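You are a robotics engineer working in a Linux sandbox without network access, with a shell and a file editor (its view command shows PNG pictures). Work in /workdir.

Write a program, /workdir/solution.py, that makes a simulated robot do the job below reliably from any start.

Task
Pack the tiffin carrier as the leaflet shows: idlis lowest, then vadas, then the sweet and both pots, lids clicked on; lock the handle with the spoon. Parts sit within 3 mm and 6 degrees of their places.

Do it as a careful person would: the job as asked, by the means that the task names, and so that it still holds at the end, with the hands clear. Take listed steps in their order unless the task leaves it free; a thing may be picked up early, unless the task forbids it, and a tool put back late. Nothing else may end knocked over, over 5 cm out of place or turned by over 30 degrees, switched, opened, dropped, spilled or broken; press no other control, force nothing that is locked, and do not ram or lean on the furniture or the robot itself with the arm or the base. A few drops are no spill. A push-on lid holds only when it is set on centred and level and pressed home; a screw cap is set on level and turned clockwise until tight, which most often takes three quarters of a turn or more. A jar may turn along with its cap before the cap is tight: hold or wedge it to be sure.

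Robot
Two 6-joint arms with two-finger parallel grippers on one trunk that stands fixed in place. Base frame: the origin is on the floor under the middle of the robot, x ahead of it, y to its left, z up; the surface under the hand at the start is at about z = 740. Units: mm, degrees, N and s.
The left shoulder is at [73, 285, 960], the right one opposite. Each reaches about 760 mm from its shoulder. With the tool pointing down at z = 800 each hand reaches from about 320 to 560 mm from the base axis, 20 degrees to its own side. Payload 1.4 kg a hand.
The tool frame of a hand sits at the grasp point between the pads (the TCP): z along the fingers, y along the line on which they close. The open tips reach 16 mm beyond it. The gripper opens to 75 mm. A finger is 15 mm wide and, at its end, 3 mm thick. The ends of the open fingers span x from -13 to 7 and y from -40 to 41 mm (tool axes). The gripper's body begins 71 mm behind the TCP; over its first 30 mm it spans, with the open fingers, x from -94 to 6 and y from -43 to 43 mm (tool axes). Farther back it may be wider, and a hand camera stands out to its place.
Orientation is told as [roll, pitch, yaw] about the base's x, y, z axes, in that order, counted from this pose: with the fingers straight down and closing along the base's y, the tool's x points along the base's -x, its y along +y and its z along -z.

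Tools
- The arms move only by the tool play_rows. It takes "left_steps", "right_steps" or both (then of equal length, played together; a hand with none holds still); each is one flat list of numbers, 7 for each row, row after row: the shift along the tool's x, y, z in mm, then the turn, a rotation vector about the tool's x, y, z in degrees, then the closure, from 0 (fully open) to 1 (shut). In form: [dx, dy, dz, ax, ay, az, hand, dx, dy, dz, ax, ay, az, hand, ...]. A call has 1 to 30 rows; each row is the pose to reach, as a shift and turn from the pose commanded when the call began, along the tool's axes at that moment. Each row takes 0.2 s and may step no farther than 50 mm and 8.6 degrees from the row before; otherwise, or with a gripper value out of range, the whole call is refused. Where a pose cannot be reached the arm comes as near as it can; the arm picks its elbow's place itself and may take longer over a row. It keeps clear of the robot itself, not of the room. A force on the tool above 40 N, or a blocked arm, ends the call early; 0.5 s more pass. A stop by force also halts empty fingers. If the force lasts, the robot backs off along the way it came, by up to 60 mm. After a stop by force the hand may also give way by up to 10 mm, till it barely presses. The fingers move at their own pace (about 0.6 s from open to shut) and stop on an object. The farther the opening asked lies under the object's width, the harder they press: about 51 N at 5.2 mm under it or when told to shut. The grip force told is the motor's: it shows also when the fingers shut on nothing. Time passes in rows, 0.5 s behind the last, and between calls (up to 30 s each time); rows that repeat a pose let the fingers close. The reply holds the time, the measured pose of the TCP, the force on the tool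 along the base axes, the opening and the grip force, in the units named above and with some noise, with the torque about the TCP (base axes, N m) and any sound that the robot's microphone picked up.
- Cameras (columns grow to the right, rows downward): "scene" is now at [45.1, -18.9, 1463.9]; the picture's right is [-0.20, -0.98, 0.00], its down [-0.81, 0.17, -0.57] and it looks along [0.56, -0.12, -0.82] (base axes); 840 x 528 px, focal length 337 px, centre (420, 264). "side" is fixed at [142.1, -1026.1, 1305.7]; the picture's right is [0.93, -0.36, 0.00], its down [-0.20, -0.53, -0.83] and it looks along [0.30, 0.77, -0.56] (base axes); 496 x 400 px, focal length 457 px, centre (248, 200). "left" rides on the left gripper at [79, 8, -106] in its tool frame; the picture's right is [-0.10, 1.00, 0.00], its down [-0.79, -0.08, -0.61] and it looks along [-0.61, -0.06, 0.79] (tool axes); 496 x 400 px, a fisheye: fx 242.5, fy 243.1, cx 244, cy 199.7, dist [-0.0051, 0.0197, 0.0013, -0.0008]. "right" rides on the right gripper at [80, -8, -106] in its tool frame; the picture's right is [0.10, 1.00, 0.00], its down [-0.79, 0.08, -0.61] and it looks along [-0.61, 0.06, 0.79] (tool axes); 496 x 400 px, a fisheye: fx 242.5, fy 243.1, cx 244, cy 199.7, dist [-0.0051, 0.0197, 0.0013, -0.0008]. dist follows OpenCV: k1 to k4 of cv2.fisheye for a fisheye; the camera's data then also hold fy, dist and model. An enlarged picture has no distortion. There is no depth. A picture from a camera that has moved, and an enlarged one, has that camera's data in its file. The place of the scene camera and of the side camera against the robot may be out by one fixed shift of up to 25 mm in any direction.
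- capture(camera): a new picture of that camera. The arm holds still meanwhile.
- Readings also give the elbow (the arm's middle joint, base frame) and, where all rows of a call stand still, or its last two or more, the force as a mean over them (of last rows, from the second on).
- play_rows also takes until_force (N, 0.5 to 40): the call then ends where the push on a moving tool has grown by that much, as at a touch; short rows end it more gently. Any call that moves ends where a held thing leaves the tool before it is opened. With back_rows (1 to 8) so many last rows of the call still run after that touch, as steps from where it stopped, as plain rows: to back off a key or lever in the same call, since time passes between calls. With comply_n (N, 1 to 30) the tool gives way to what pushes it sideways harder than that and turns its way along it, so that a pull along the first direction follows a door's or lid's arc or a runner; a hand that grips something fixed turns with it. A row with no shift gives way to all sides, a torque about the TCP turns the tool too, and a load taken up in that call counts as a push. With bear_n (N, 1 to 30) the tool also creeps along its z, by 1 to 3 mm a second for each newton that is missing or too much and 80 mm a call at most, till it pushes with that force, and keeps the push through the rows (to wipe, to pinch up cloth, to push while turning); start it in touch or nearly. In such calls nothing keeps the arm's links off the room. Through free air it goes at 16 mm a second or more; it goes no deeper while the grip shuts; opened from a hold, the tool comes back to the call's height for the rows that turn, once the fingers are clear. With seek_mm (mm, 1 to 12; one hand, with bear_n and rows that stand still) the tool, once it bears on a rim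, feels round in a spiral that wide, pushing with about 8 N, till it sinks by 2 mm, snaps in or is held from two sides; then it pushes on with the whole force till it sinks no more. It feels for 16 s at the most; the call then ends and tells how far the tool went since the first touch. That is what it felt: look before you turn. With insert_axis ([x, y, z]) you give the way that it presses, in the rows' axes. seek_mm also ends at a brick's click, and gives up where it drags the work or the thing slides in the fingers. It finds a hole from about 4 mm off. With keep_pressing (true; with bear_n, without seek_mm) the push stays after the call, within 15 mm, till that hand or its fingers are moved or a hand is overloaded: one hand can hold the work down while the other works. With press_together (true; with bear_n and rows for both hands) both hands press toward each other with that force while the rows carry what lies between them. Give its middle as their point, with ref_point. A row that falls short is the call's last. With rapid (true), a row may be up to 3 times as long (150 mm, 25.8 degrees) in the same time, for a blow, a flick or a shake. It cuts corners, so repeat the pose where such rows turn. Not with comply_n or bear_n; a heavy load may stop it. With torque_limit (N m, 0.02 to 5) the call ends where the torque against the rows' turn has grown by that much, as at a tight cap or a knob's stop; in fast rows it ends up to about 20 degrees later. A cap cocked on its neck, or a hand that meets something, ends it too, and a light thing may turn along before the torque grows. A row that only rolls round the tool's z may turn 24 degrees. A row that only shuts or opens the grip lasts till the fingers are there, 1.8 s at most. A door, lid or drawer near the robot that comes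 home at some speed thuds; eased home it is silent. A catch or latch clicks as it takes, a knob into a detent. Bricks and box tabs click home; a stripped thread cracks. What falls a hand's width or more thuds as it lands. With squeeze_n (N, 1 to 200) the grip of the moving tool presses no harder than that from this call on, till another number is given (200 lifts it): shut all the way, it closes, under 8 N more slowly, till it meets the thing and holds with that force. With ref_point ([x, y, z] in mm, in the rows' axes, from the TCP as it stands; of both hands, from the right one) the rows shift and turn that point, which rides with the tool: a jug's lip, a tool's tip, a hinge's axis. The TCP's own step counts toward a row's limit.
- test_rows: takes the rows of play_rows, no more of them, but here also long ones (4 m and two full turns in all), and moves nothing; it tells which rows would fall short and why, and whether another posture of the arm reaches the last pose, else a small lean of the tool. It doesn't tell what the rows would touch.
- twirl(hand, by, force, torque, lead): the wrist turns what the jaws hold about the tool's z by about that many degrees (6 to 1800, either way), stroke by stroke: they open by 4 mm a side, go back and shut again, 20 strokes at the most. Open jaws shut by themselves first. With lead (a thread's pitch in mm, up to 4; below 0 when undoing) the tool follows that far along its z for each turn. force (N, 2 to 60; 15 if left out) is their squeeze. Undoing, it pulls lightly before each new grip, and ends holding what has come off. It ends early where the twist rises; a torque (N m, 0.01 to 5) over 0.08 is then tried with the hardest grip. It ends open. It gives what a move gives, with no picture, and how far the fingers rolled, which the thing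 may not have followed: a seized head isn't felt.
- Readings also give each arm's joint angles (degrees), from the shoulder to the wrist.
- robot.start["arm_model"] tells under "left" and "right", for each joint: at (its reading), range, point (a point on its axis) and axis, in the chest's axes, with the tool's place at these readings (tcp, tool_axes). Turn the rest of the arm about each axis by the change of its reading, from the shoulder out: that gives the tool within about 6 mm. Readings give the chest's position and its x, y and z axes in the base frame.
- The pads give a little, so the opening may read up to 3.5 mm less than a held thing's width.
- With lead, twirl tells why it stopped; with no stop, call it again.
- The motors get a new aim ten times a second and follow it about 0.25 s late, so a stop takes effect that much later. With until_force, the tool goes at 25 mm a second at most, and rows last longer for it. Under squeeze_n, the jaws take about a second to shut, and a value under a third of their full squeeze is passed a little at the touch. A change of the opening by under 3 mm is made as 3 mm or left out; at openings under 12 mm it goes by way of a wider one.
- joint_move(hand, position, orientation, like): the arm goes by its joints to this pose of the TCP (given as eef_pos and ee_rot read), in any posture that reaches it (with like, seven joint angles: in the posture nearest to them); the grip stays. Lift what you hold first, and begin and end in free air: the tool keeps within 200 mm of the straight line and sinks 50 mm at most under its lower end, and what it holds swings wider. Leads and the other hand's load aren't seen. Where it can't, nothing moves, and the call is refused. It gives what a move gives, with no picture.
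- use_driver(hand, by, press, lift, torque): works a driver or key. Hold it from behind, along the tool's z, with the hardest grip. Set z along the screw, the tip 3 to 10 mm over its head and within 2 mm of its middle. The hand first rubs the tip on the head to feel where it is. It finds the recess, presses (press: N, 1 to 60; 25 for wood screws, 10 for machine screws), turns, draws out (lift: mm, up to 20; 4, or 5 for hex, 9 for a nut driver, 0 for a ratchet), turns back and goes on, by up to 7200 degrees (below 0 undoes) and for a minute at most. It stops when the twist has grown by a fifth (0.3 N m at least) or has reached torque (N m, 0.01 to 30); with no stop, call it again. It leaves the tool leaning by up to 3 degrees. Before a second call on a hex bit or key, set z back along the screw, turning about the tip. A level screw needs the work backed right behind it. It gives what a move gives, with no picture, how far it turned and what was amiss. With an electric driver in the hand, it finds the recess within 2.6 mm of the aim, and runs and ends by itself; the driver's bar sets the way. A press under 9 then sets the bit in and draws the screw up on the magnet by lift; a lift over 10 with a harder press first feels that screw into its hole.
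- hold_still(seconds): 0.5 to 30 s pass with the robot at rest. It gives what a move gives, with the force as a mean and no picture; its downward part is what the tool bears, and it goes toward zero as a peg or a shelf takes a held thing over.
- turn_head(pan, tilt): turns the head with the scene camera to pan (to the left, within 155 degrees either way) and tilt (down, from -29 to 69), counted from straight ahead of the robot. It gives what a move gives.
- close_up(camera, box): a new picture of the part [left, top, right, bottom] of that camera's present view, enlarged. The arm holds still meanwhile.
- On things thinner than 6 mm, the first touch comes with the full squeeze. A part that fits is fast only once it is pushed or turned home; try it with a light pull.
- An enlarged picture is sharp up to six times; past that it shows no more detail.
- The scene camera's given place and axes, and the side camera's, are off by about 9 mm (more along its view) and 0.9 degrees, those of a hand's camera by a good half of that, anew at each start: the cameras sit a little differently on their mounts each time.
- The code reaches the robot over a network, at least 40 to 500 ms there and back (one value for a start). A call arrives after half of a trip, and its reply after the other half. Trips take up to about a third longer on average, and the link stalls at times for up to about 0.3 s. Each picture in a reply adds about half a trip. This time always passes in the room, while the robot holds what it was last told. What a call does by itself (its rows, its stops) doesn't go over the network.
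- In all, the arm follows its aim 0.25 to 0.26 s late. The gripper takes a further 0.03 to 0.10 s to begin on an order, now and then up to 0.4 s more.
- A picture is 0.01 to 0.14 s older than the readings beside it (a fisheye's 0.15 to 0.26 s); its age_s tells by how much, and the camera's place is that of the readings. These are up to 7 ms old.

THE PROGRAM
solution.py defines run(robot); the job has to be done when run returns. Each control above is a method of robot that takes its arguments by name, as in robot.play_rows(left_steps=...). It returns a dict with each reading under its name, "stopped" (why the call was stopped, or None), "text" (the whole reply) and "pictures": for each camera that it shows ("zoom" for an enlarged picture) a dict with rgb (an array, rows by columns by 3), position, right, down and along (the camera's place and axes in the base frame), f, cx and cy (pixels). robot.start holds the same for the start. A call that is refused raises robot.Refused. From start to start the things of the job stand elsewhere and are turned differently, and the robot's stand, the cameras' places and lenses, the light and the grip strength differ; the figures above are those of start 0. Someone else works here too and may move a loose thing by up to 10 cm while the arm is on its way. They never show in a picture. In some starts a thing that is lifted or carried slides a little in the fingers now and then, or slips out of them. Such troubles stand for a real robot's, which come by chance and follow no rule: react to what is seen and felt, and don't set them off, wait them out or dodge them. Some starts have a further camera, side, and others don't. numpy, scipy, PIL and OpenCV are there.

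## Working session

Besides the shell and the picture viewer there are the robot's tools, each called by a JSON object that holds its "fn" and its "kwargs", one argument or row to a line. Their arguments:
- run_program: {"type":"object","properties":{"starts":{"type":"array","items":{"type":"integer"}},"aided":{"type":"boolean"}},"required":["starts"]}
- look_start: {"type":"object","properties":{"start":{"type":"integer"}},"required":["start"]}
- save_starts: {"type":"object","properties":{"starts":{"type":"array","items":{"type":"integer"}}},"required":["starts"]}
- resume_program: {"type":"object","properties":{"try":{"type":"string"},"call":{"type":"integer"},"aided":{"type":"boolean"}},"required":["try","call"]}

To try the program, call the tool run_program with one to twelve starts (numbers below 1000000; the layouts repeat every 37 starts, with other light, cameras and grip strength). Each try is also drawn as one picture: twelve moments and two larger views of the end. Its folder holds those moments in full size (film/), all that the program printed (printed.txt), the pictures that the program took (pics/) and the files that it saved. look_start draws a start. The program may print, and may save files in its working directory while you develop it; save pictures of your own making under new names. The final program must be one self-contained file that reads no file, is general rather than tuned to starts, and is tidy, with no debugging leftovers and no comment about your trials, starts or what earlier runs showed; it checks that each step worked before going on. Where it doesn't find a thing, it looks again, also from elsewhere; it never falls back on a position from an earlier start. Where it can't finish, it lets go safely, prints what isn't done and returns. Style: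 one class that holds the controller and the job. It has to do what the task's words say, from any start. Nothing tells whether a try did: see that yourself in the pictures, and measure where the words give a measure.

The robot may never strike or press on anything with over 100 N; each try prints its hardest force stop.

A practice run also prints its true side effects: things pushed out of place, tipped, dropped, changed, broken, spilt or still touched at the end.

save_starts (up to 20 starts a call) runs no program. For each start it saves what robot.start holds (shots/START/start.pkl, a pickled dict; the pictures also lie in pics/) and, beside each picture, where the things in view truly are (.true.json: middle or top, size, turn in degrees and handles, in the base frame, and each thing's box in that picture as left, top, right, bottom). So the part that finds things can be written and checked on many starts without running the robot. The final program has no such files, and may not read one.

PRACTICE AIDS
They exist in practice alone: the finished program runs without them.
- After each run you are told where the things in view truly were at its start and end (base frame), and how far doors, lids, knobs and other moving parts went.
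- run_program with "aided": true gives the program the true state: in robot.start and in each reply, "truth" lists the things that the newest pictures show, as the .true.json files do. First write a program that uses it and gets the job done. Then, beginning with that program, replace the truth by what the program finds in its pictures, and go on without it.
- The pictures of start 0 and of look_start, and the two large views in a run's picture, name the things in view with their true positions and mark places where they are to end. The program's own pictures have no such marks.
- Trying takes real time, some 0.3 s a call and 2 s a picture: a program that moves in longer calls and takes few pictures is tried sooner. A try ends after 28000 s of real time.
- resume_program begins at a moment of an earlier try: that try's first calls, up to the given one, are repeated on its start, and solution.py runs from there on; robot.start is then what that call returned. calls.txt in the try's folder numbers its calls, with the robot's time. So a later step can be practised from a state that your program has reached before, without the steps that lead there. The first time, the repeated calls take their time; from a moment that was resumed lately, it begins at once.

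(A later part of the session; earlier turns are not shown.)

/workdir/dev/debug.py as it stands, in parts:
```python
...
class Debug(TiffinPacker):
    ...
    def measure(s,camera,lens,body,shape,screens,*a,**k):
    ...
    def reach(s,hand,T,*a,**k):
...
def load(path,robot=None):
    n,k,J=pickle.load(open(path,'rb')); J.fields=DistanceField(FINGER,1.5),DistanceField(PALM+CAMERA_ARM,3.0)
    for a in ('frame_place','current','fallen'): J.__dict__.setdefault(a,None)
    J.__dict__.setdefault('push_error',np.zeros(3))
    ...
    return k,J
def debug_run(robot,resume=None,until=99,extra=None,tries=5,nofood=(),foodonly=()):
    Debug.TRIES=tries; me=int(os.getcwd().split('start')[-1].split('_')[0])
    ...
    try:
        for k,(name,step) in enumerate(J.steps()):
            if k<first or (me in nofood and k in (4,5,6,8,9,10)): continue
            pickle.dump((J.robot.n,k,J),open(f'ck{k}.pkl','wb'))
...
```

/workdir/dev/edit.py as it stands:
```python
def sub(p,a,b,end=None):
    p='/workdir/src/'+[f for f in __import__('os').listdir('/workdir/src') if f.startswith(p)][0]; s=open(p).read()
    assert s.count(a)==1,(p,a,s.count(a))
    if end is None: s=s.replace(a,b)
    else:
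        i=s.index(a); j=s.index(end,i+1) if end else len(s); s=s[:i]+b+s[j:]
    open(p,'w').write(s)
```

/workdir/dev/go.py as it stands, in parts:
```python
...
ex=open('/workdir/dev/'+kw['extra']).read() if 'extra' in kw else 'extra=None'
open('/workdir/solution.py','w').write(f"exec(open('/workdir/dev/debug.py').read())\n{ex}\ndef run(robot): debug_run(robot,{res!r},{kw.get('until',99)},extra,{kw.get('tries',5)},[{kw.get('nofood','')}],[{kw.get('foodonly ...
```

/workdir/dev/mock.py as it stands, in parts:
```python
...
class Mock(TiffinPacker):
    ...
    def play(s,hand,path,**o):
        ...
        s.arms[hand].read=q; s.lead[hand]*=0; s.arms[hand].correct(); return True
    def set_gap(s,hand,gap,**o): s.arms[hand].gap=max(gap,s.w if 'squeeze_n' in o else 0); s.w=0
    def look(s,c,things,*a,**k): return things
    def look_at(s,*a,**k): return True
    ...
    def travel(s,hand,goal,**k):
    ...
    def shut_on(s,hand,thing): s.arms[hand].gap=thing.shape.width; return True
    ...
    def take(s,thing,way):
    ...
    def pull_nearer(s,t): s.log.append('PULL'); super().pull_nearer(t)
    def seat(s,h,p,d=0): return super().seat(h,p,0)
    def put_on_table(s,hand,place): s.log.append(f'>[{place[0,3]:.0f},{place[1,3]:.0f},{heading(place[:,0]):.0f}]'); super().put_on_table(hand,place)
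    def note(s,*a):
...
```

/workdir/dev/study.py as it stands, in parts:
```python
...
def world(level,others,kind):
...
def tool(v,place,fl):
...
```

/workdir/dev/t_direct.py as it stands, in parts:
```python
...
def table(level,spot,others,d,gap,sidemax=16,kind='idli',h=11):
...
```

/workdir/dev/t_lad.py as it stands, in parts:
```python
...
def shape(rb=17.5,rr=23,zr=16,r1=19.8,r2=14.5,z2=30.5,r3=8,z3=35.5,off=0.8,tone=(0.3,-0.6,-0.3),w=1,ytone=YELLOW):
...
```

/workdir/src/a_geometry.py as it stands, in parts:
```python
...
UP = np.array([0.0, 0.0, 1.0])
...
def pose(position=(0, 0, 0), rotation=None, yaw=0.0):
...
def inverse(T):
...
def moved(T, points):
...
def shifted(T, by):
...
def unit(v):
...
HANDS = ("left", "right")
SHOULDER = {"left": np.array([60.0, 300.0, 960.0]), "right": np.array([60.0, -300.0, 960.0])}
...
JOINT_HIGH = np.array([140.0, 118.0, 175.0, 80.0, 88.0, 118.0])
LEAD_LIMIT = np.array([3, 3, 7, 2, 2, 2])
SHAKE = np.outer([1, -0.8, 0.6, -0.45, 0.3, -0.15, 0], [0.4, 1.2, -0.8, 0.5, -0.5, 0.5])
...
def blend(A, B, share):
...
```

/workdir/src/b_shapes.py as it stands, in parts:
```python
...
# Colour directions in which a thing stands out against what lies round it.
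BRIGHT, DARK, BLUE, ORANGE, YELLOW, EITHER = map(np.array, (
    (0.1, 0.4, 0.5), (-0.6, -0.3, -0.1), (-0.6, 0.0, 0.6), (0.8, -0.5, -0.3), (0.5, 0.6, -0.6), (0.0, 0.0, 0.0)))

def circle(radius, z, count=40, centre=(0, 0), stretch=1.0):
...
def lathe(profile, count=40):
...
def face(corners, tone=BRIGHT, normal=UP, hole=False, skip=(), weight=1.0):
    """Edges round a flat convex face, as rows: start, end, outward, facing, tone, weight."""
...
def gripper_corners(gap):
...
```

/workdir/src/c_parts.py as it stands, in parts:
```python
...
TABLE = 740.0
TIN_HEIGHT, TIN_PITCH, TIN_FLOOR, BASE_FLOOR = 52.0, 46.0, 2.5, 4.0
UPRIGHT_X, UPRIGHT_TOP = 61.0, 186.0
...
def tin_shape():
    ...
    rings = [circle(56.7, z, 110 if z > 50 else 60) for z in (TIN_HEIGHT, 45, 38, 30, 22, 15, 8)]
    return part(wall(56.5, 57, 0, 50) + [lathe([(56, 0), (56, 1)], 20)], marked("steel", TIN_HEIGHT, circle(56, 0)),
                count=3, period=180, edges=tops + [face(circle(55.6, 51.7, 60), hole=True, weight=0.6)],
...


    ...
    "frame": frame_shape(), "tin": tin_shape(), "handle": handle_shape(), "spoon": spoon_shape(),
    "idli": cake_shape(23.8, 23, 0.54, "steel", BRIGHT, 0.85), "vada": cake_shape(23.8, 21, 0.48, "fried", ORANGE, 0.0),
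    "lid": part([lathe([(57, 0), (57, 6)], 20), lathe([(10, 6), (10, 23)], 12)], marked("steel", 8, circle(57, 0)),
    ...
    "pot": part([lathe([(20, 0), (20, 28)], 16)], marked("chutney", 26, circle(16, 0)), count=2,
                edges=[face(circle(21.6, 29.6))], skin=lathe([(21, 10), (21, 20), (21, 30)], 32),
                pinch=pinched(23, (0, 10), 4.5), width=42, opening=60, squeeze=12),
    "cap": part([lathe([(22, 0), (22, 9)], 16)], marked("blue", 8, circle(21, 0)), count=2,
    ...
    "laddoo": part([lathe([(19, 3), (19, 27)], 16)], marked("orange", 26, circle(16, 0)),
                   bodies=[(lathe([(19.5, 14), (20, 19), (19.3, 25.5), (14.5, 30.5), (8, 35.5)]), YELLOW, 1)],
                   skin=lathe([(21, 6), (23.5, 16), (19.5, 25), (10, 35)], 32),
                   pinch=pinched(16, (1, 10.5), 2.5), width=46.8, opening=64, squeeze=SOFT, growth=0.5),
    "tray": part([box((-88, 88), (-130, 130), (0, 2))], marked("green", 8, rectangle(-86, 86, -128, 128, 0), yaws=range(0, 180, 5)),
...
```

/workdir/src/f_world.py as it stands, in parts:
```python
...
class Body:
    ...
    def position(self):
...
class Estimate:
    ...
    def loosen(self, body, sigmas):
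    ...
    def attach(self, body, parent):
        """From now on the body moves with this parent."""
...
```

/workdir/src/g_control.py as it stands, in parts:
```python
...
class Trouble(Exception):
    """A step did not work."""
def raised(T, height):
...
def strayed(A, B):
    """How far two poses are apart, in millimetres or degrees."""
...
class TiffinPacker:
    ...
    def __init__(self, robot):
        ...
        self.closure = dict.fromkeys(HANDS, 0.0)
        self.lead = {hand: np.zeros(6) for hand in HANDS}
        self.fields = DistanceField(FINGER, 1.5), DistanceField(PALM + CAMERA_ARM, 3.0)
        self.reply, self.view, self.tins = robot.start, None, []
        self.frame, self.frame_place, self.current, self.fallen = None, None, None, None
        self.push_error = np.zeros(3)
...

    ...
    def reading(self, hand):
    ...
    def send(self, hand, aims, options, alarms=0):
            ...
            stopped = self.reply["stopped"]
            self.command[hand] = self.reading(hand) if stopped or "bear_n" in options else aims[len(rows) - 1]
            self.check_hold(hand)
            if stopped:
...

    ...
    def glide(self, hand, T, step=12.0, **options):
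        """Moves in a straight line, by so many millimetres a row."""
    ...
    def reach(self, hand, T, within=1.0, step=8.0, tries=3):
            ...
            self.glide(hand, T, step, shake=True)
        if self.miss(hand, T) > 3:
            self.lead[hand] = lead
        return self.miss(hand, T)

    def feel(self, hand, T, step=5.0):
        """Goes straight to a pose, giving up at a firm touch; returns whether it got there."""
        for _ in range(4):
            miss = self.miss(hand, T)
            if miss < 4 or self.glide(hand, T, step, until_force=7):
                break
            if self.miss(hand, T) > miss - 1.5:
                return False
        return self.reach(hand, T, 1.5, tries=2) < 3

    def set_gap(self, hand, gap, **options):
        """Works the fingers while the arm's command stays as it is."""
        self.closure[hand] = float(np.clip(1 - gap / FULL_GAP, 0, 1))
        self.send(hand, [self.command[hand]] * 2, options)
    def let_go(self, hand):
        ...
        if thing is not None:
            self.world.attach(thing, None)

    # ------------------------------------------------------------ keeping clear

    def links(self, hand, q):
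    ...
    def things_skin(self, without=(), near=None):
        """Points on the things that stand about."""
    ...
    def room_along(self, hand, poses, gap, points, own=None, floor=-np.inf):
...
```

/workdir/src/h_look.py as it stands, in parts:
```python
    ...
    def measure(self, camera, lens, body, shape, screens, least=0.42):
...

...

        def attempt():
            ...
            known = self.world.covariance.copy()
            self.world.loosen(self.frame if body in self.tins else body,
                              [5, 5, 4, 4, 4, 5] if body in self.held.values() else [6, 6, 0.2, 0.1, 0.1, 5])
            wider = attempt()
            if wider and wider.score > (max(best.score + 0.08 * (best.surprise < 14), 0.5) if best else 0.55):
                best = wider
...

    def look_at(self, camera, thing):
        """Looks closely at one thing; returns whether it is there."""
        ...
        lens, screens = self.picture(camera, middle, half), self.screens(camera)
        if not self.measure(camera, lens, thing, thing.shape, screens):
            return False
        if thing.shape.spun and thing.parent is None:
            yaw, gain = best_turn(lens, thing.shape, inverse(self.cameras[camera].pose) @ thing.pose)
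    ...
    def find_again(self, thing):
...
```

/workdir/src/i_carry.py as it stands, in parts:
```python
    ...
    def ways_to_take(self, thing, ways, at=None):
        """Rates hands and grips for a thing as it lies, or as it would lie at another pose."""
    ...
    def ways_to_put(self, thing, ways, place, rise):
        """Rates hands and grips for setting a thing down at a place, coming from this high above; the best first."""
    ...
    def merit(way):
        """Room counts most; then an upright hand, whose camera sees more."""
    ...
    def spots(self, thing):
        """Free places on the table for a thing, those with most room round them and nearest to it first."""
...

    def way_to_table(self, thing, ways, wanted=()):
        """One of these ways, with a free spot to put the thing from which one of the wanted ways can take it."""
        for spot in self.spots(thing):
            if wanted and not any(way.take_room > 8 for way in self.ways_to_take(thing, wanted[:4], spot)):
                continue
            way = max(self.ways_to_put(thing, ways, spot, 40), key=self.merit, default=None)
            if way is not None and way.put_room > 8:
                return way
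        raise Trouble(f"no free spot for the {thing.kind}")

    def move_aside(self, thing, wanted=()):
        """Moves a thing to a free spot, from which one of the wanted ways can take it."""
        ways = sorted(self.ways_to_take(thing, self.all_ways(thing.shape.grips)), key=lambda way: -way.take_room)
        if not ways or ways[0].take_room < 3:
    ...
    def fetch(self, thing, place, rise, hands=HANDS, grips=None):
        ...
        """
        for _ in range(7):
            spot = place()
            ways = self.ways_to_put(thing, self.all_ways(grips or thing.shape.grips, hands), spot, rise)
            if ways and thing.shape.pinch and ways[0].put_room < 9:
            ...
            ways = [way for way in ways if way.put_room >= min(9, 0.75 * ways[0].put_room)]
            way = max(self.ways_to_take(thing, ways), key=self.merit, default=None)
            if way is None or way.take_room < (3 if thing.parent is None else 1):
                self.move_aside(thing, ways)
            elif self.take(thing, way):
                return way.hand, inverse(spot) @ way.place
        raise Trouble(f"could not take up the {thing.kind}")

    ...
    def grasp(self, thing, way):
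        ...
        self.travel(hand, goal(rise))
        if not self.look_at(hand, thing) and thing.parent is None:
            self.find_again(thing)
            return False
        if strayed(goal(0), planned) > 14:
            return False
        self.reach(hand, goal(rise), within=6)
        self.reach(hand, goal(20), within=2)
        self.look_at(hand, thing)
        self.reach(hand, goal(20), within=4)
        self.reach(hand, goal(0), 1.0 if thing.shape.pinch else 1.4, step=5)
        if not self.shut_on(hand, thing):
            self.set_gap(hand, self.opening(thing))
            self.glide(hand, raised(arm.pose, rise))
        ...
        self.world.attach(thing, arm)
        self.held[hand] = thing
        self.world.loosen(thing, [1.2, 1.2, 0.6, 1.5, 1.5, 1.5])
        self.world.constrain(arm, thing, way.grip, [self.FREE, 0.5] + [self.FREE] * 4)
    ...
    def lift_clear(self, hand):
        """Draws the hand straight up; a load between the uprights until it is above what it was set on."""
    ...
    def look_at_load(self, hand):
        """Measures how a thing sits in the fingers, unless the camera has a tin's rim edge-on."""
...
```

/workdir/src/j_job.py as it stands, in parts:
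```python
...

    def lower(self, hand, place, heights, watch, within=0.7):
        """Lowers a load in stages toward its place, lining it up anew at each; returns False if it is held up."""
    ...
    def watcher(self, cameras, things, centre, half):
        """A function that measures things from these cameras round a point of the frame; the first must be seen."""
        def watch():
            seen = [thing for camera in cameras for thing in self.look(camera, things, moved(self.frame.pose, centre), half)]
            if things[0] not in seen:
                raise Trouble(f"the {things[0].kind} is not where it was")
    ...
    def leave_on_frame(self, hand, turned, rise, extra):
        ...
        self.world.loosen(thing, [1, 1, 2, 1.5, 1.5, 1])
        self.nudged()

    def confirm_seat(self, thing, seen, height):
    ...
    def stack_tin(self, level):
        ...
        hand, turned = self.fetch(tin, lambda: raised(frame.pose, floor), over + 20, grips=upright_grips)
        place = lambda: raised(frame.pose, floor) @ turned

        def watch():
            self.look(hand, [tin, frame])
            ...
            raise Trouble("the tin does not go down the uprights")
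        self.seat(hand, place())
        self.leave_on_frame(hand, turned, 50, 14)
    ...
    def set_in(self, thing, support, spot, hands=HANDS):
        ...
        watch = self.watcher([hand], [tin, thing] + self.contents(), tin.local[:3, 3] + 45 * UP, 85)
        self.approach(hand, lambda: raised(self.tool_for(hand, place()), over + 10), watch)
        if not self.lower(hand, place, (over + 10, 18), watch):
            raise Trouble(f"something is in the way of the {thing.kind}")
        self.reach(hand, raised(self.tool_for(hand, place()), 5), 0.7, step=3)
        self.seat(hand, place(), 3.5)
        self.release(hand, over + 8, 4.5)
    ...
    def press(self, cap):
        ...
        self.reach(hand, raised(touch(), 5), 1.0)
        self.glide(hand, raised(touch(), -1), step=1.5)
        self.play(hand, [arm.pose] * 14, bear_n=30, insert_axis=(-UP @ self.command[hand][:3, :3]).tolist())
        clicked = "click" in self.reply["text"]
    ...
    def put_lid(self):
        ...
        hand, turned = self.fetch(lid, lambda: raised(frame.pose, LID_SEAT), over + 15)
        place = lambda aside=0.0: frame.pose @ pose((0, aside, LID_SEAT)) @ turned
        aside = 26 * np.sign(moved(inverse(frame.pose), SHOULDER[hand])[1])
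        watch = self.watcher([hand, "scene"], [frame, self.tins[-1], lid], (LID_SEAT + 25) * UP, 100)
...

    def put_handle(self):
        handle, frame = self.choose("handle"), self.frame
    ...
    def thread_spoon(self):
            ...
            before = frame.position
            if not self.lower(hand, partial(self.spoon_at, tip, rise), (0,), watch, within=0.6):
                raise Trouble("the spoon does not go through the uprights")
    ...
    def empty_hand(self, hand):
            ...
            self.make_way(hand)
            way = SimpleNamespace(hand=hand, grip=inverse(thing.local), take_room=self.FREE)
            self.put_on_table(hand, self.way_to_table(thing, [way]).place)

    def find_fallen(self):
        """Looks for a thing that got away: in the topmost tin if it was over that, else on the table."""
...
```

View /tmp/m.png

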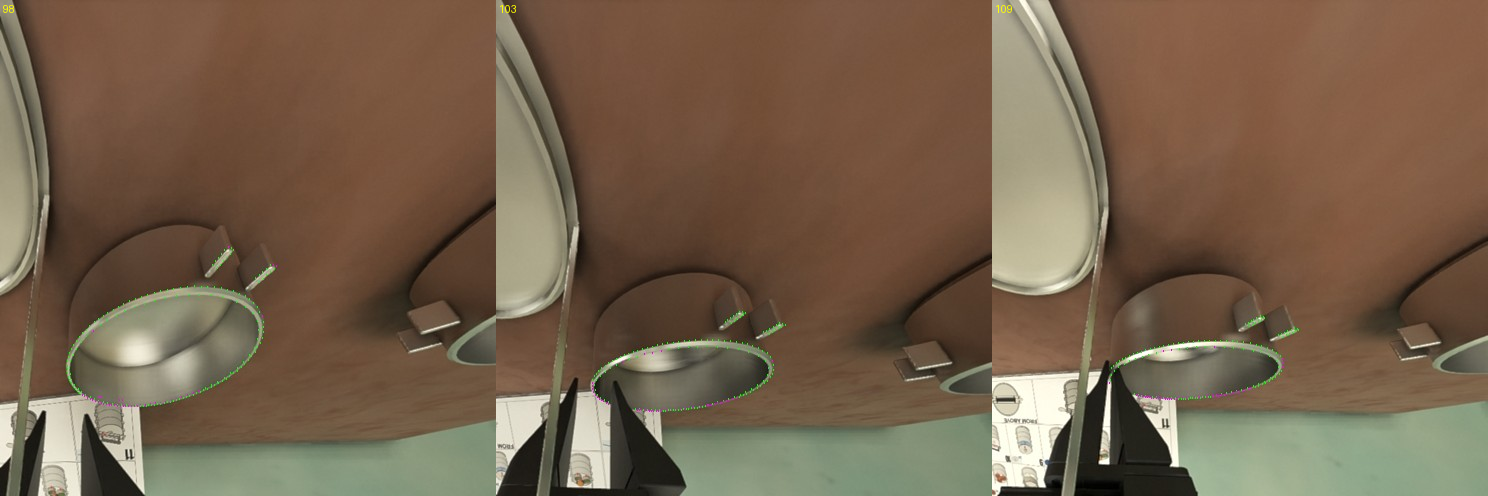

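```bash
cd /workdir; rm -rf /tmp/src_c7; cp -r src /tmp/src_c7; cat > /tmp/e.py <<'EOF'
exec(open('/workdir/dev/edit.py').read())
sub('c','52.0, 46.0, 2.5, 4.0','52.0, 46.0, 6.0, 4.0')
sub('c','[lathe([(56, 0), (56, 1)], 20)]','[lathe([(56, 0), (56, TIN_FLOOR - 1.5)], 20)]')
sub('b','''BRIGHT, DARK, BLUE, ORANGE, YELLOW, EITHER = map(np.array, (
    (0.1, 0.4, 0.5), (-0.6, -0.3, -0.1), (-0.6, 0.0, 0.6), (0.8, -0.5, -0.3), (0.5, 0.6, -0.6), (0.0, 0.0, 0.0)))''',
'''BRIGHT, DARK, BLUE, BROWN, YELLOW, RED, GREY, EITHER = np.array([
    (0.1, 0.4, 0.5), (-0.6, -0.3, -0.1), (-0.6, 0.0, 0.6), (0.55, -0.33, -0.9), (0.5, 0.6, -0.6),
    (0.3, -0.6, -0.3), (0.4, -0.1, 0.6), (0.0, 0.0, 0.0)])''')
sub('c','"fried", ORANGE, 0.0)','"fried", BROWN, 0.5)')
sub('c','''                edges=[face(circle(21.6, 29.6))], skin=lathe([(21, 10), (21, 20), (21, 30)], 32),
''','''                edges=[face(circle(21.3, 29.9)), face(circle(20, 29.9), GREY, hole=True)], growth=0.2, off_tone=0.7,
                bodies=[(lathe([(20.2, 0), (21, 1), (21, 28)]), EITHER, 0.6)], skin=lathe([(21, 10), (21, 20), (21, 30)], 32),
''')
sub('c','''bodies=[(lathe([(19.5, 14), (20, 19), (19.3, 25.5), (14.5, 30.5), (8, 35.5)]), YELLOW, 1)],''',
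'''bodies=[(lathe([(19.5, 14.5), (19.9, 19), (19.2, 25.5), (14.7, 30.5), (8, 35.5)]), YELLOW, 1),
                           (lathe([(17.5, 0), (23, 15.5)]), RED, 0.7)], off_tone=0.9,''')
sub('c','opening=64, squeeze=SOFT, growth=0.5),','opening=64, squeeze=SOFT),')
sub('a','LEAD_LIMIT = np.array([3, 3, 7, 2, 2, 2])','LEAD_LIMIT = np.array([5, 5, 8, 2, 2, 2])')

sub('g','''        self.lead = {hand: np.zeros(6) for hand in HANDS}
''','''        self.lead, self.bare_lead = dict.fromkeys(HANDS, np.zeros(6)), {}
''')
sub('g','''            self.command[hand] = self.reading(hand) if stopped or "bear_n" in options else aims[len(rows) - 1]
''','''            if not stopped:
                self.command[hand] = aims[len(rows) - 1]
            elif "row's line" in stopped:
                line = [blend(A, B, share) for A, B in pairwise([self.command[hand]] + aims[:count])
                        for share in np.linspace(0, 1, 12)]
                self.command[hand] = min(line, key=lambda T: np.linalg.norm(T[:3, 3] - self.reply[hand + "_eef_pos"]))
            else:
                self.command[hand] = self.reading(hand)
''')
sub('g','''        if self.miss(hand, T) > 3:
            self.lead[hand] = lead''','''        if self.miss(hand, T) > max(within, 4):
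            self.lead[hand] = lead''')
sub('g','''    def feel(self, hand, T, step=5.0):''','''    def feel(self, hand, T, step=5.0):
        """Goes straight to a pose, giving up at a firm touch; returns whether it got there."""
        for _ in range(3):
            miss = self.miss(hand, T)
            if miss < 4 or self.glide(hand, T, step, until_force=7):
                break
            if self.miss(hand, T) > miss - 2.5:
                return False
        return self.reach(hand, T, 2.5, tries=4) < 4.5

''',end='    def set_gap')
sub('g','''            self.world.attach(thing, None)

    # ------------------------------------------------------------ keeping clear''','''            self.world.attach(thing, None)
            self.lead[hand] = self.bare_lead[hand]

    # ------------------------------------------------------------ keeping clear''')

sub('h','''            self.world.loosen(self.frame if body in self.tins else body,
                              [5, 5, 4, 4, 4, 5] if body in self.held.values() else [6, 6, 0.2, 0.1, 0.1, 5])
            wider = attempt()
''','''            slide = 2.5 if body.parent in self.tins else 6
            self.world.loosen(self.frame if body in self.tins else body,
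                              [5, 5, 4, 4, 4, 5] if body in self.held.values() else [slide, slide, 0.2, 0.1, 0.1, 5])
            wider = attempt()
''')
sub('h','''    def look_at(self, camera, thing):''','''    def look_at(self, camera, thing, least=0.42):''')
sub('h','''        if not self.measure(camera, lens, thing, thing.shape, screens):
            return False
        if thing.shape.spun''','''        if not self.measure(camera, lens, thing, thing.shape, screens, least):
            return False
        if thing.shape.spun''')

sub('i','''    def way_to_table(self, thing, ways, wanted=()):
        """One of these ways, with a free spot to put the thing from which one of the wanted ways can take it."""
        for spot in self.spots(thing):
            if wanted and not any(way.take_room > 8 for way in self.ways_to_take(thing, wanted[:4], spot)):
                continue
            way = max(self.ways_to_put(thing, ways, spot, 40), key=self.merit, default=None)
            if way is not None and way.put_room > 8:
                return way
''','''    def way_to_table(self, thing, ways, wanted=()):
        """One of these ways, with a free spot to put the thing from which one of the wanted ways can take it.

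        Where the fingers reach below the thing, it is let go that much above the table.
        """
        drop = np.clip(0.6 - max(moved(way.grip, gripper_corners(thing.shape.width))[:, 2].min() for way in ways), 0, 15)
        for spot in self.spots(thing):
            if wanted and not any(way.take_room > 8 for way in self.ways_to_take(thing, wanted[:4], spot)):
                continue
            way = max(self.ways_to_put(thing, ways, raised(spot, drop), 40), key=self.merit, default=None)
            if way is not None and way.put_room > 8:
                return way
''')
sub('i','''        for _ in range(7):
            spot = place()
''','''        tried = []
        for _ in range(7):
            spot = place()
''')
sub('i','''            way = max(self.ways_to_take(thing, ways), key=self.merit, default=None)
            if way is None or way.take_room < (3 if thing.parent is None else 1):
                self.move_aside(thing, ways)
            elif self.take(thing, way):
                return way.hand, inverse(spot) @ way.place
''','''            tool = lambda way: thing.pose @ way.symmetry @ way.grip
            way = max(self.ways_to_take(thing, ways), default=None,
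                      key=lambda way: self.merit(way) - 3 * sum(strayed(tool(way), T) < 8 for T in tried))
            if way is None or way.take_room < (3 if thing.parent is None else 1):
                self.move_aside(thing, ways)
                continue
            tried.append(tool(way))
            if self.take(thing, way):
                return way.hand, inverse(spot) @ way.place
''')
sub('i','''        if not self.look_at(hand, thing) and thing.parent is None:
            self.find_again(thing)
            return False
''','''        if not self.look_at(hand, thing, 0.3 if thing is self.confirmed else 0.42) and thing.parent is None:
            self.find_again(thing)
            self.confirmed = thing
            return False
''')
sub('i','''        self.reach(hand, goal(rise), within=6)
        self.reach(hand, goal(20), within=2)
        self.look_at(hand, thing)
        self.reach(hand, goal(20), within=4)
        self.reach(hand, goal(0), 1.0 if thing.shape.pinch else 1.4, step=5)
        if not self.shut_on(hand, thing):
''','''        self.reach(hand, goal(rise), within=6)
        if self.reach(hand, goal(20), within=2.5) < 6:
            self.look_at(hand, thing)
        if self.reach(hand, goal(20), within=4) > 6 or self.reach(hand, goal(0), 1.2 if thing.shape.pinch else 1.8, step=5) > 4.5:
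            raise Trouble(f"something is in the way of the fingers at the {thing.kind}")
        if not self.shut_on(hand, thing):
''')
sub('i','''        self.held[hand] = thing
''','''        self.held[hand], self.bare_lead[hand] = thing, self.lead[hand]
''')
sub('g','self.frame, self.frame_place, self.current, self.fallen = None, None, None, None','self.frame = self.frame_place = self.current = self.fallen = self.confirmed = None')

sub('j','    def lower(self, hand, place, heights','''    def lower(self, hand, place, stages, watch):
        """Leads a load toward its place in stages, lining it up anew at each; returns False if it is held up.

        A stage is how far from the place it lies, along the frame's axes, and how closely it has to be met.
        After the first there is no room for large corrections.
        """
        for i, (offset, within) in enumerate(stages):
            goal = lambda: shifted(self.tool_for(hand, place()), self.frame.pose[:3, :3] @ offset)
            if self.miss(hand, goal()) > 5 and not self.feel(hand, goal()):
                return False
            for _ in range(3):
                self.world.loosen(self.held[hand], [0.3] * 6)
                watch()
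                miss = self.miss(hand, goal())
                if i and miss > 8:
                    return False
                self.reach(hand, goal(), within, step=3)
                if miss < within + 2:
                    break
        return True

    def insert(self, hand, place, stages, watch):
        """Leads a load through its stages, anew from above if it is held up."""
        load = self.held[hand]
        for _ in range(3):
            if self.lower(hand, place, stages, watch):
                return
            self.lift_clear(hand)
            self.nudged()
            self.world.loosen(load, [2] * 6)
            self.look_at_load(hand)
            above = shifted(self.tool_for(hand, place()), self.frame.pose[:3, :3] @ stages[0][0])
            if min(self.room_along(hand, [above, self.tool_for(hand, place())], self.arms[hand].gap,
                                   self.things_skin(near=load.position)), 12 - lean_between(above, self.arms[hand].pose)) < 0.5:
                break
        raise Trouble(f"the {load.kind} does not go to its place")

''',end='    def seat(')
sub('j','''        def watch():
            self.look(hand, [tin, frame])
''','''        aside = 32 * np.sign((turned @ inverse(tin.local))[1, 3])

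        def watch():
            if frame not in self.look(hand, [tin, frame] + self.tins[-1:], moved(tin.pose, 10 * UP), 105) and \\
                    tin.position[2] > TABLE + UPRIGHT_TOP and not self.look_at("scene", frame):
                raise Trouble("the frame is not where it was")

        # The tin's lower edge goes down beside the uprights' tops, where it cannot catch on them.
        stages = [((0, aside, over + 16), 2), ((0, aside, over - 16), 2), ((0, 0, over - 16), 1.5), ((0, 0, 10), 1.2)]
        self.travel(hand, self.tool_for(hand, frame.pose @ pose((0, aside, floor + over + 18)) @ turned))
        self.insert(hand, place, stages, watch)
''',end='        self.seat(hand, place())')
sub('j','''        place = lambda: raised(frame.pose, floor) @ turned

''','''        place = lambda: raised(frame.pose, floor) @ turned
''')
sub('j','''        self.approach(hand, lambda: raised(self.tool_for(hand, place()), over + 10), watch)
''','''        # A thing whose place is close to the wall passes the rim a little farther in.
        outward = moved(inverse(self.frame.pose), place()[:3, 3]) * [1, 1, 0]
        inward = -unit(outward) * np.clip(np.linalg.norm(outward) + thing.shape.width / 2 - 50, 0, 3.2)
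        self.approach(hand, lambda: raised(self.tool_for(hand, place()), over + 10), watch)
        self.insert(hand, place, [(inward + (over + 10) * UP, 1.3), (inward + 18 * UP, 1.3)], watch)
        self.reach(hand, raised(self.tool_for(hand, place()), 7), 0.7, step=3)
''',end='        self.seat(hand, place(), 3.5)')
sub('j','''        place = lambda aside=0.0: frame.pose @ pose((0, aside, LID_SEAT)) @ turned
''','''        place = lambda: raised(frame.pose, LID_SEAT) @ turned
        aside = 30 * np.sign(moved(inverse(frame.pose), SHOULDER[hand])[1])
        watch = self.watcher([hand, "scene"], [frame, self.tins[-1], lid], (LID_SEAT + 25) * UP, 100)
        self.travel(hand, self.tool_for(hand, frame.pose @ pose((0, aside, UPRIGHT_TOP + 15)) @ turned))
        self.insert(hand, place, [((0, aside, over + 12), 1.5), ((0, aside, 18), 1.0), ((0, 0, 14), 0.7)], watch)
''',end='        self.seat(hand, place())')
sub('j','''        for _ in range(4):
            if self.lower(hand, place, (over + 10, over + 3)''','''        for _ in range(4):
            self.insert(hand, place, [((over + 10) * UP, 1.2), ((over + 3) * UP, 0.5)], watch)
            if self.wiggle_down(hand, raised(self.tool_for(hand, place()), over)):
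                break
            self.lift_clear(hand)
            self.nudged()
            self.world.loosen(handle, [2] * 6)
        else:
            raise Trouble("the handle does not go over the uprights")
        self.insert(hand, place, [(7 * UP, 1.5)], watch)
''',end='        self.seat(hand, place())')
sub('j','''    def put_handle(self):''','''    def wiggle_down(self, hand, touch):
        """Works the handle's slots over the uprights' tops, which they meet at this pose; returns whether it sank."""
        across = self.frame.pose[:3, 0]
        for swings in ([0, 0, 0], [2, -2, 3, -3, 4, -4, 0]):
            self.play(hand, [raised(shifted(touch, swing * across), -min(2 + 2.5 * i, 7)) for i, swing in enumerate(swings)])
            self.note("wiggle", self.arms[hand].position - touch[:3, 3], self.reply[hand + "_wrist_force"])
            if self.arms[hand].position[2] < touch[2, 3] - 4.5:
                return True
        return False

    def put_handle(self):''')
sub('j','''self.lower(hand, partial(self.spoon_at, tip, rise), (0,), watch, within=0.6)''','''self.lower(hand, partial(self.spoon_at, tip), [(rise * UP, 0.6)], watch)''')
sub('j','''        self.glide(hand, raised(touch(), -1), step=1.5)
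''','''        command, clicked = raised(touch(), -1), False
        self.glide(hand, command, step=1.5)
        rest = np.array(self.reply[hand + "_wrist_force"]) * [0.5, 0.5, 0]
        for _ in range(16):
            force = self.reply[hand + "_wrist_force"] - rest
            self.note("press", self.arms[hand].position - touch()[:3, 3], command[:3, 3] - touch()[:3, 3], force)
            if clicked or force[2] > 31:
                break
            command = shifted(command, np.r_[np.clip(0.7 * force[:2], -3, 3), -3.5])
            self.play(hand, [command] * 2)
            clicked = "click" in self.reply["text"]
        self.play(hand, [blend(command, touch(), share) for share in (0.3, 0.6, 0.8, 1)] + [raised(touch(), up) for up in (4, 10, 20, 40)])
''',end='        self.nudged()\n        return hand, clicked')
EOF
python /tmp/e.py; sed -n 1,14p src/a_geometry.py; grep -n "def lean" -A4 src/a_geometry.py;  grep -n "def gripper_corners" -A8 src/b_shapes.py; grep -n "ORANGE" src/*.py dev/mock.py
```

```text
"""Packs a three-tier tiffin carrier with two arms, in the order of its leaflet."""
from functools import cache, partial
from itertools import product
from types import SimpleNamespace

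import cv2
import numpy as np
from scipy import ndimage
from scipy.sparse.csgraph import dijkstra
from scipy.spatial import ConvexHull, cKDTree
from scipy.spatial.distance import cdist
from scipy.spatial.transform import Rotation

cv2.setNumThreads(1)
90:def lean(T):
91-    return np.arccos(np.clip(T[2, 2], -1, 1)) / DEG
92-
93-
94-# ---------------------------------------------------------------- an arm, counted from its shoulder
102:def gripper_corners(gap):
103-    finger = np.vstack(FINGER_SECTIONS) + [0, gap / 2, 0]
104-    return np.vstack([finger, finger * MIRROR] + PALM + CAMERA_ARM)
105-
106-
107-def finger_outline(gap):
108-    """The edges of the fingers that their own camera sees sharply."""
109-    tip, knee, root = [5.25, 2.79, 14.04], [5.31, 7.64, -13.2], [5.19, 22.3, -48.17]
110-    pad, corner, back = [4.47, 0.25, 14.84], [-8.26, -0.28, 11.44], [-42.4, 1.54, -26.94]
```

```bash
cd /workdir; cat > /tmp/e.py <<'EOF'
exec(open('/workdir/dev/edit.py').read())
sub('a','from itertools import product','from itertools import pairwise, product')
sub('j','''            above = shifted(self.tool_for(hand, place()), self.frame.pose[:3, :3] @ stages[0][0])
''','''            poses = [shifted(self.tool_for(hand, place()), self.frame.pose[:3, :3] @ offset) for offset, _ in stages]
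            if self.room_along(hand, poses + [self.tool_for(hand, place())], self.arms[hand].gap, self.things_skin()) < 1:
''',end='                break\n        raise Trouble(f"the {load.kind} does not go')
sub('i','''        self.held[hand], self.bare_lead[hand] = thing, self.lead[hand]
''','''        self.held[hand], self.grips[hand], self.bare_lead[hand] = thing, way.grip, self.lead[hand]
''')
sub('g','self.lead, self.bare_lead = dict.fromkeys(HANDS, np.zeros(6)), {}','self.lead, self.bare_lead, self.grips = dict.fromkeys(HANDS, np.zeros(6)), {}, {}')
sub('j','''            way = SimpleNamespace(hand=hand, grip=inverse(thing.local), take_room=self.FREE)
''','''            holding = lambda grip: [SimpleNamespace(hand=hand, grip=grip, take_room=self.FREE)]
            try:
                place = self.way_to_table(thing, holding(inverse(thing.local))).place
            except Trouble:
                # It has swung round in the fingers too far to be set down level.
                place = self.way_to_table(thing, holding(self.grips[hand])).place @ self.grips[hand] @ thing.local
                place = raised(place, max(TABLE + 2 - moved(place, thing.shape.skin)[:, 2].min(), 2))
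            self.put_on_table(hand, place)

''',end='    def find_fallen')
EOF
python /tmp/e.py; python - <<'EOF'
s=open('/workdir/dev/debug.py').read()
s=s.replace("for a in ('frame_place','current','fallen'): J.__dict__.setdefault(a,None)","for a in ('frame_place','current','fallen','confirmed'): J.__dict__.setdefault(a,None)\n    for a in ('bare_lead','grips'): J.__dict__.setdefault(a,{})")
s=s.replace("def debug_run(robot,resume=None,until=99,extra=None,tries=5,nofood=(),foodonly=()):","def debug_run(robot,resume=None,until=99,extra=None,tries=5,nofood=(),foodonly=(),nopots=()):")
s=s.replace("(me in nofood and k in (4,5,6,8,9,10)): continue","(me in nofood and k in (4,5,6,8,9,10)) or (me in nopots and k in (4,5,6,8,9,10,12,13,14,15,16)): continue")
open('/workdir/dev/debug.py','w').write(s)
s=open('/workdir/dev/go.py').read()
s=s.replace("[{kw.get('foodonly','')}])","[{kw.get('foodonly','')}],[{kw.get('nopots','')}])")
open('/workdir/dev/go.py','w').write(s)
EOF
cat dev/mock.py | head -70; cat dev/t_rec.py | head -30
```

```text
# perfect robot, no pictures: tests the planning alone
exec(open('/workdir/dev/core.py').read())
import types
_mod=types.ModuleType('tiffin_dev'); sys.modules['tiffin_dev']=_mod
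for _c in (Body,Arm,Estimate,PlanView): _c.__module__='tiffin_dev'; setattr(_mod,_c.__name__,_c)
Body.__getstate__=lambda s:{k:v for k,v in s.__dict__.items() if k!='shape'}
def _bs(s,d): s.__dict__.update(d); s.shape=SHAPES.get(s.kind)
Body.__setstate__=_bs
class Mock(TiffinPacker):
    def __init__(s,n,verbose):
        class R: start=pickle.load(open(f'/workdir/shots/{n}/start.pkl','rb'))
        super().__init__(R); s.n=n; s.reply=dict(s.reply); s.v=verbose; s.log=[]; s.rows=0
    def play(s,hand,path,**o):
        q=s.joints(hand,path[-1]); s.rows+=len(path)
        m=min(joint_margin(s.joints(hand,T)) for T in path)
        if m<0: s.log.append(f'LIMIT{m:.0f}')
        s.arms[hand].read=q; s.lead[hand]*=0; s.arms[hand].correct(); return True
    def set_gap(s,hand,gap,**o): s.arms[hand].gap=max(gap,s.w if 'squeeze_n' in o else 0); s.w=0
    def look(s,c,things,*a,**k): return things
    def look_at(s,*a,**k): return True
    def calibrate(s,h): pass
    def travel(s,hand,goal,**k):
        try: super().travel(hand,goal,**k)
        except Trouble:
            pickle.dump((hand,goal,{k:v for k,v in s.__dict__.items() if k not in('robot','fields','set_gap')}),open(f'/tmp/trav{s.n}.pkl','wb')); raise
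    def shut_on(s,hand,thing): s.arms[hand].gap=thing.shape.width; return True
    def press(s,cap):
        s.reply=dict(s.reply,text='click'); return super().press(cap)
    def take(s,thing,way):
        sg=s.set_gap
        def f(hand,gap,**o): s.w=thing.shape.width; sg(hand,gap,**o)
        s.set_gap=f; P=to_polar(way.grip)
        s.log.append(f"{thing.kind}:{way.hand[0]}{P[4]:.0f}/{P[5]:.0f}({way.take_room:.0f},{way.put_room:.0f})")
        r=super().take(thing,way); del s.set_gap; return r
    def pull_nearer(s,t): s.log.append('PULL'); super().pull_nearer(t)
    def seat(s,h,p,d=0): return super().seat(h,p,0)
    def put_on_table(s,hand,place): s.log.append(f'>[{place[0,3]:.0f},{place[1,3]:.0f},{heading(place[:,0]):.0f}]'); super().put_on_table(hand,place)
    def note(s,*a):
        if a[0]=='press': s.log.append(f'press{a[1][0]}{a[2]}')
        if a[0]=='push': s.log.append(f'p{a[2]:.1f}'+(f'<{a[3]:.0f},{a[4][0]:.0f},{a[4][1]:.0f},{wrap(a[5]):.0f}>' if len(a)>3 else ''))
    def find_all(s):
        L,top=pickle.load(open(f'/workdir/dev/layout{s.n}.pkl','rb'))
        s.view=PlanView.__new__(PlanView); s.view.top=top
        for k,T in L: s.things.append(s.world.add(Body(trued(T),kind=k),np.ones(6)*.1))
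        s.frame=s.loose('frame')[0]
if __name__=='__main__':
    import traceback
    for n in map(int,sys.argv[1:]):
        J=Mock(n,True); t0=time.time(); J.w=0
        try:
            for nm,st in J.steps(): J.current=None; st()
        except Trouble as e: J.log.append('TROUBLE '+str(e)+' @'+'/'.join(f.name for f in traceback.extract_tb(e.__traceback__)[2:]))
        print(n,f'{time.time()-t0:.0f}s rows',J.rows,' '.join(J.log),flush=True)
exec(open('/workdir/dev/core.py').read())
class R:
    def __init__(s,P): s.P=P; s.start=pickle.load(open('/workdir/shots/0/start.pkl','rb')); s.n=0
    def turn_head(s,**k): return s.start
    def capture(s,camera): return dict(pictures={camera:s.P[0]})
    def close_up(s,camera,box):
        s.n+=1; c=s.P[0]; u=(np.array(box[:2])+box[2:])/2; r=ray_through(c,u)
        return dict(pictures=dict(zoom=min(s.P[1:],key=lambda z:np.abs((project(z,r)[0]-[420,264])/[420,264]).max())))
F=None
for s,(P,tr) in survey_data().items():
    if len(P)<5 or (len(sys.argv)>1 and str(s) not in sys.argv[1:]): continue
    r=R(P); J=TiffinPacker(r); J.park=lambda h:0; t0=time.time()
    try: J.find_all()
    except Trouble as e: print(e)
    pairs=[(t,min(J.loose(KIND[t['name']]),key=lambda b:np.linalg.norm(b.position[:2]-t['centre'][:2]),default=None)) for t in tr]
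    pairs=[p for p in pairs if p[1]]
    e=np.array([b.position[:2]-t['centre'][:2] for t,b in pairs]); m=np.median(e,0)
    print(s,round(time.time()-t0),r.n,'shift',m,[(b.kind,(d-m).round()) for (t,b),d in zip(pairs,e) if np.linalg.norm(d-m)>12],
      [(b.kind[0],round(wrap(heading(b.pose[:,0])-t['yaw']-180,b.shape.period))) for t,b in pairs if b.shape.period],
      [(b.kind,b.position[:2].round(),round(heading(b.pose[:,0]))) for b in J.loose('leaflet')],flush=True)
    pickle.dump(([(b.kind,b.pose) for b in J.things],J.view.top),open(f'/workdir/dev/layout{s}.pkl','wb'))
```

```bash
cd /workdir; sed -i "/if a\[0\]=='press'/d" dev/mock.py; (timeout 560 python dev/mock.py 0 7 > /tmp/mock.txt 2>&1 &) ; cp dev/layout0.pkl /tmp/; timeout 500 python dev/t_rec.py 3 5 8 9 10 13 2>&1 | cut -c1-260; sleep 150; cat /tmp/mock.txt | cut -c1-1500
```

```text
Traceback (most recent call last):
  File "/workdir/dev/t_rec.py", line 13, in <module>
    try: J.find_all()
         ~~~~~~~~~~^^
  File "/tmp/all_0.py", line 1338, in find_all
    self.survey(kinds)
    ~~~~~~~~~~~^^^^^^^
  File "/tmp/all_0.py", line 1304, in survey
    sightings = self.sightings(kinds)
  File "/tmp/all_0.py", line 1285, in sightings
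    zoom = self.picture("scene", middle, 200)
  File "/tmp/all_0.py", line 1191, in picture
    lens = self.robot.close_up(camera=camera, box=np.r_[middle - reach, middle + reach].tolist())["pictures"]["zoom"]
           ~~~~~~~~~~~~~~~~~~~^^^^^^^^^^^^^^^^^^^^^^^^^^^^^^^^^^^^^^^^^^^^^^^^^^^^^^^^^^^^^^^^^^^
  File "/workdir/dev/t_rec.py", line 7, in close_up
    s.n+=1; c=s.P[0]; u=(np.array(box[:2])+box[2:])/2; r=ray_through(c,u)
                                                         ^^^^^^^^^^^
NameError: name 'ray_through' is not defined
0 134s rows 3682 LIMIT-1 laddoo:r26/0(34,36) >[380,-260,10] frame:r15/0(36,39) >[400,-130,-130] tin:r32/0(29,13) idli:l26/8(15,6) p5.4<0,36,12,8> p8.0<0,42,17,0> idli:l30/-8(18,5) p4.1<0,42,-12,0> p7.8<0,42,-17,-8> idli:l44/0(17,7) tin:r12/0(25,19) vada:l30/8(16,6) p5.3<0,47,12,8> p6.4<0,47,17,16> vada:l34/-8(16,6) p5.2<0,42,-12,0> p6.4<0,47,-17,-16> vada:l42/0(15,7) tin:l32/0(39,19) laddoo:r44/0(17,8) pot:r42/0(18,9) pot:r8/0(16,6) cap:r4/0(25,5) cap:r10/0(39,5) lid:r38/0(36,14) handle:r20/0(39,28) spoon:r0/0(7,15) >[380,-500,-90] spoon:r34/0(19,31)
```

```bash
cd /workdir; grep -n "^def project" -A14 src/a_geometry.py; sed -i 's|r=ray_through(c,u)|r=np.array([[(u[0]-c["cx"])/c["f"],(u[1]-c["cy"])/c["f"],1]])*1000|' dev/t_rec.py; sed -i '/pickle.dump((\[(b.kind/d' dev/t_rec.py; timeout 500 python dev/t_rec.py 3 5 8 9 10 13 2>&1 | cut -c1-260; tail -1 /tmp/mock.txt | cut -c1-1000
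```

```text
176:def project(lens, points):
177-    """Pixels of points given in the camera's axes."""
178-    p = np.atleast_2d(points)
179-    if lens.get("model") == "fisheye":
180-        radius = np.maximum(np.hypot(p[:, 0], p[:, 1]), 1e-9)
181-        angle = np.arctan2(radius, p[:, 2])
182-        scale = angle * np.polyval(np.r_[lens["dist"][::-1], 1], angle ** 2) / radius
183-    else:
184-        scale = 1 / np.maximum(p[:, 2], 1e-3)
185-    return p[:, :2] * scale[:, None] * [lens["f"], lens.get("fy", lens["f"])] + [lens["cx"], lens["cy"]]
186-
187-
188-def sample(image, pixels):
189-    """Bilinear look-up at an (n, m, 2) array of pixel positions."""
190-    return cv2.remap(image, (pixels - 0.5).astype(np.float32), None, cv2.INTER_LINEAR,
3 17 18 shift [ 8.67 12.91] [] [('f', -1), ('t', 0), ('t', 0), ('t', -1), ('h', -1), ('s', 0)] [('leaflet', array([ 762., -172.]), -8)]
5 16 19 shift [ 9.16 11.31] [] [('f', -20), ('t', 0), ('t', 0), ('t', 0), ('h', -1), ('s', -1)] [('leaflet', array([ 751., -123.]), -8)]
8 12 17 shift [  1.08 -18.31] [] [('f', 0), ('t', -1), ('t', 0), ('t', 0), ('h', 0), ('s', -1)] [('leaflet', array([ 732., -136.]), 0)]
9 11 13 shift [7.66 3.06] [] [('f', -1), ('t', 0), ('t', 0), ('t', -1), ('h', -1), ('s', -1)] [('leaflet', array([878., -57.]), -4)]
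10 10 17 shift [13.67 30.  ] [] [('f', 0), ('t', 1), ('t', 0), ('t', 0), ('h', 1), ('s', 1)] [('leaflet', array([ 791., -156.]), -4)]
13 15 17 shift [12.01 -1.47] [('lid', array([13.,  6.]))] [('f', 2), ('t', 1), ('t', 1), ('t', 2), ('h', 1), ('s', 1)] [('leaflet', array([ 746., -149.]), 0)]
0 134s rows 3682 LIMIT-1 laddoo:r26/0(34,36) >[380,-260,10] frame:r15/0(36,39) >[400,-130,-130] tin:r32/0(29,13) idli:l26/8(15,6) p5.4<0,36,12,8> p8.0<0,42,17,0> idli:l30/-8(18,5) p4.1<0,42,-12,0> p7.8<0,42,-17,-8> idli:l44/0(17,7) tin:r12/0(25,19) vada:l30/8(16,6) p5.3<0,47,12,8> p6.4<0,47,17,16> vada:l34/-8(16,6) p5.2<0,42,-12,0> p6.4<0,47,-17,-16> vada:l42/0(15,7) tin:l32/0(39,19) laddoo:r44/0(17,8) pot:r42/0(18,9) pot:r8/0(16,6) cap:r4/0(25,5) cap:r10/0(39,5) lid:r38/0(36,14) handle:r20/0(39,28) spoon:r0/0(7,15) >[380,-500,-90] spoon:r34/0(19,31)
```

```bash
cd /workdir; pkill -f mock.py; python dev/go.py tries=3 nofood=10,7 nopots=11 foodonly=0
```

```text
(no output)
```

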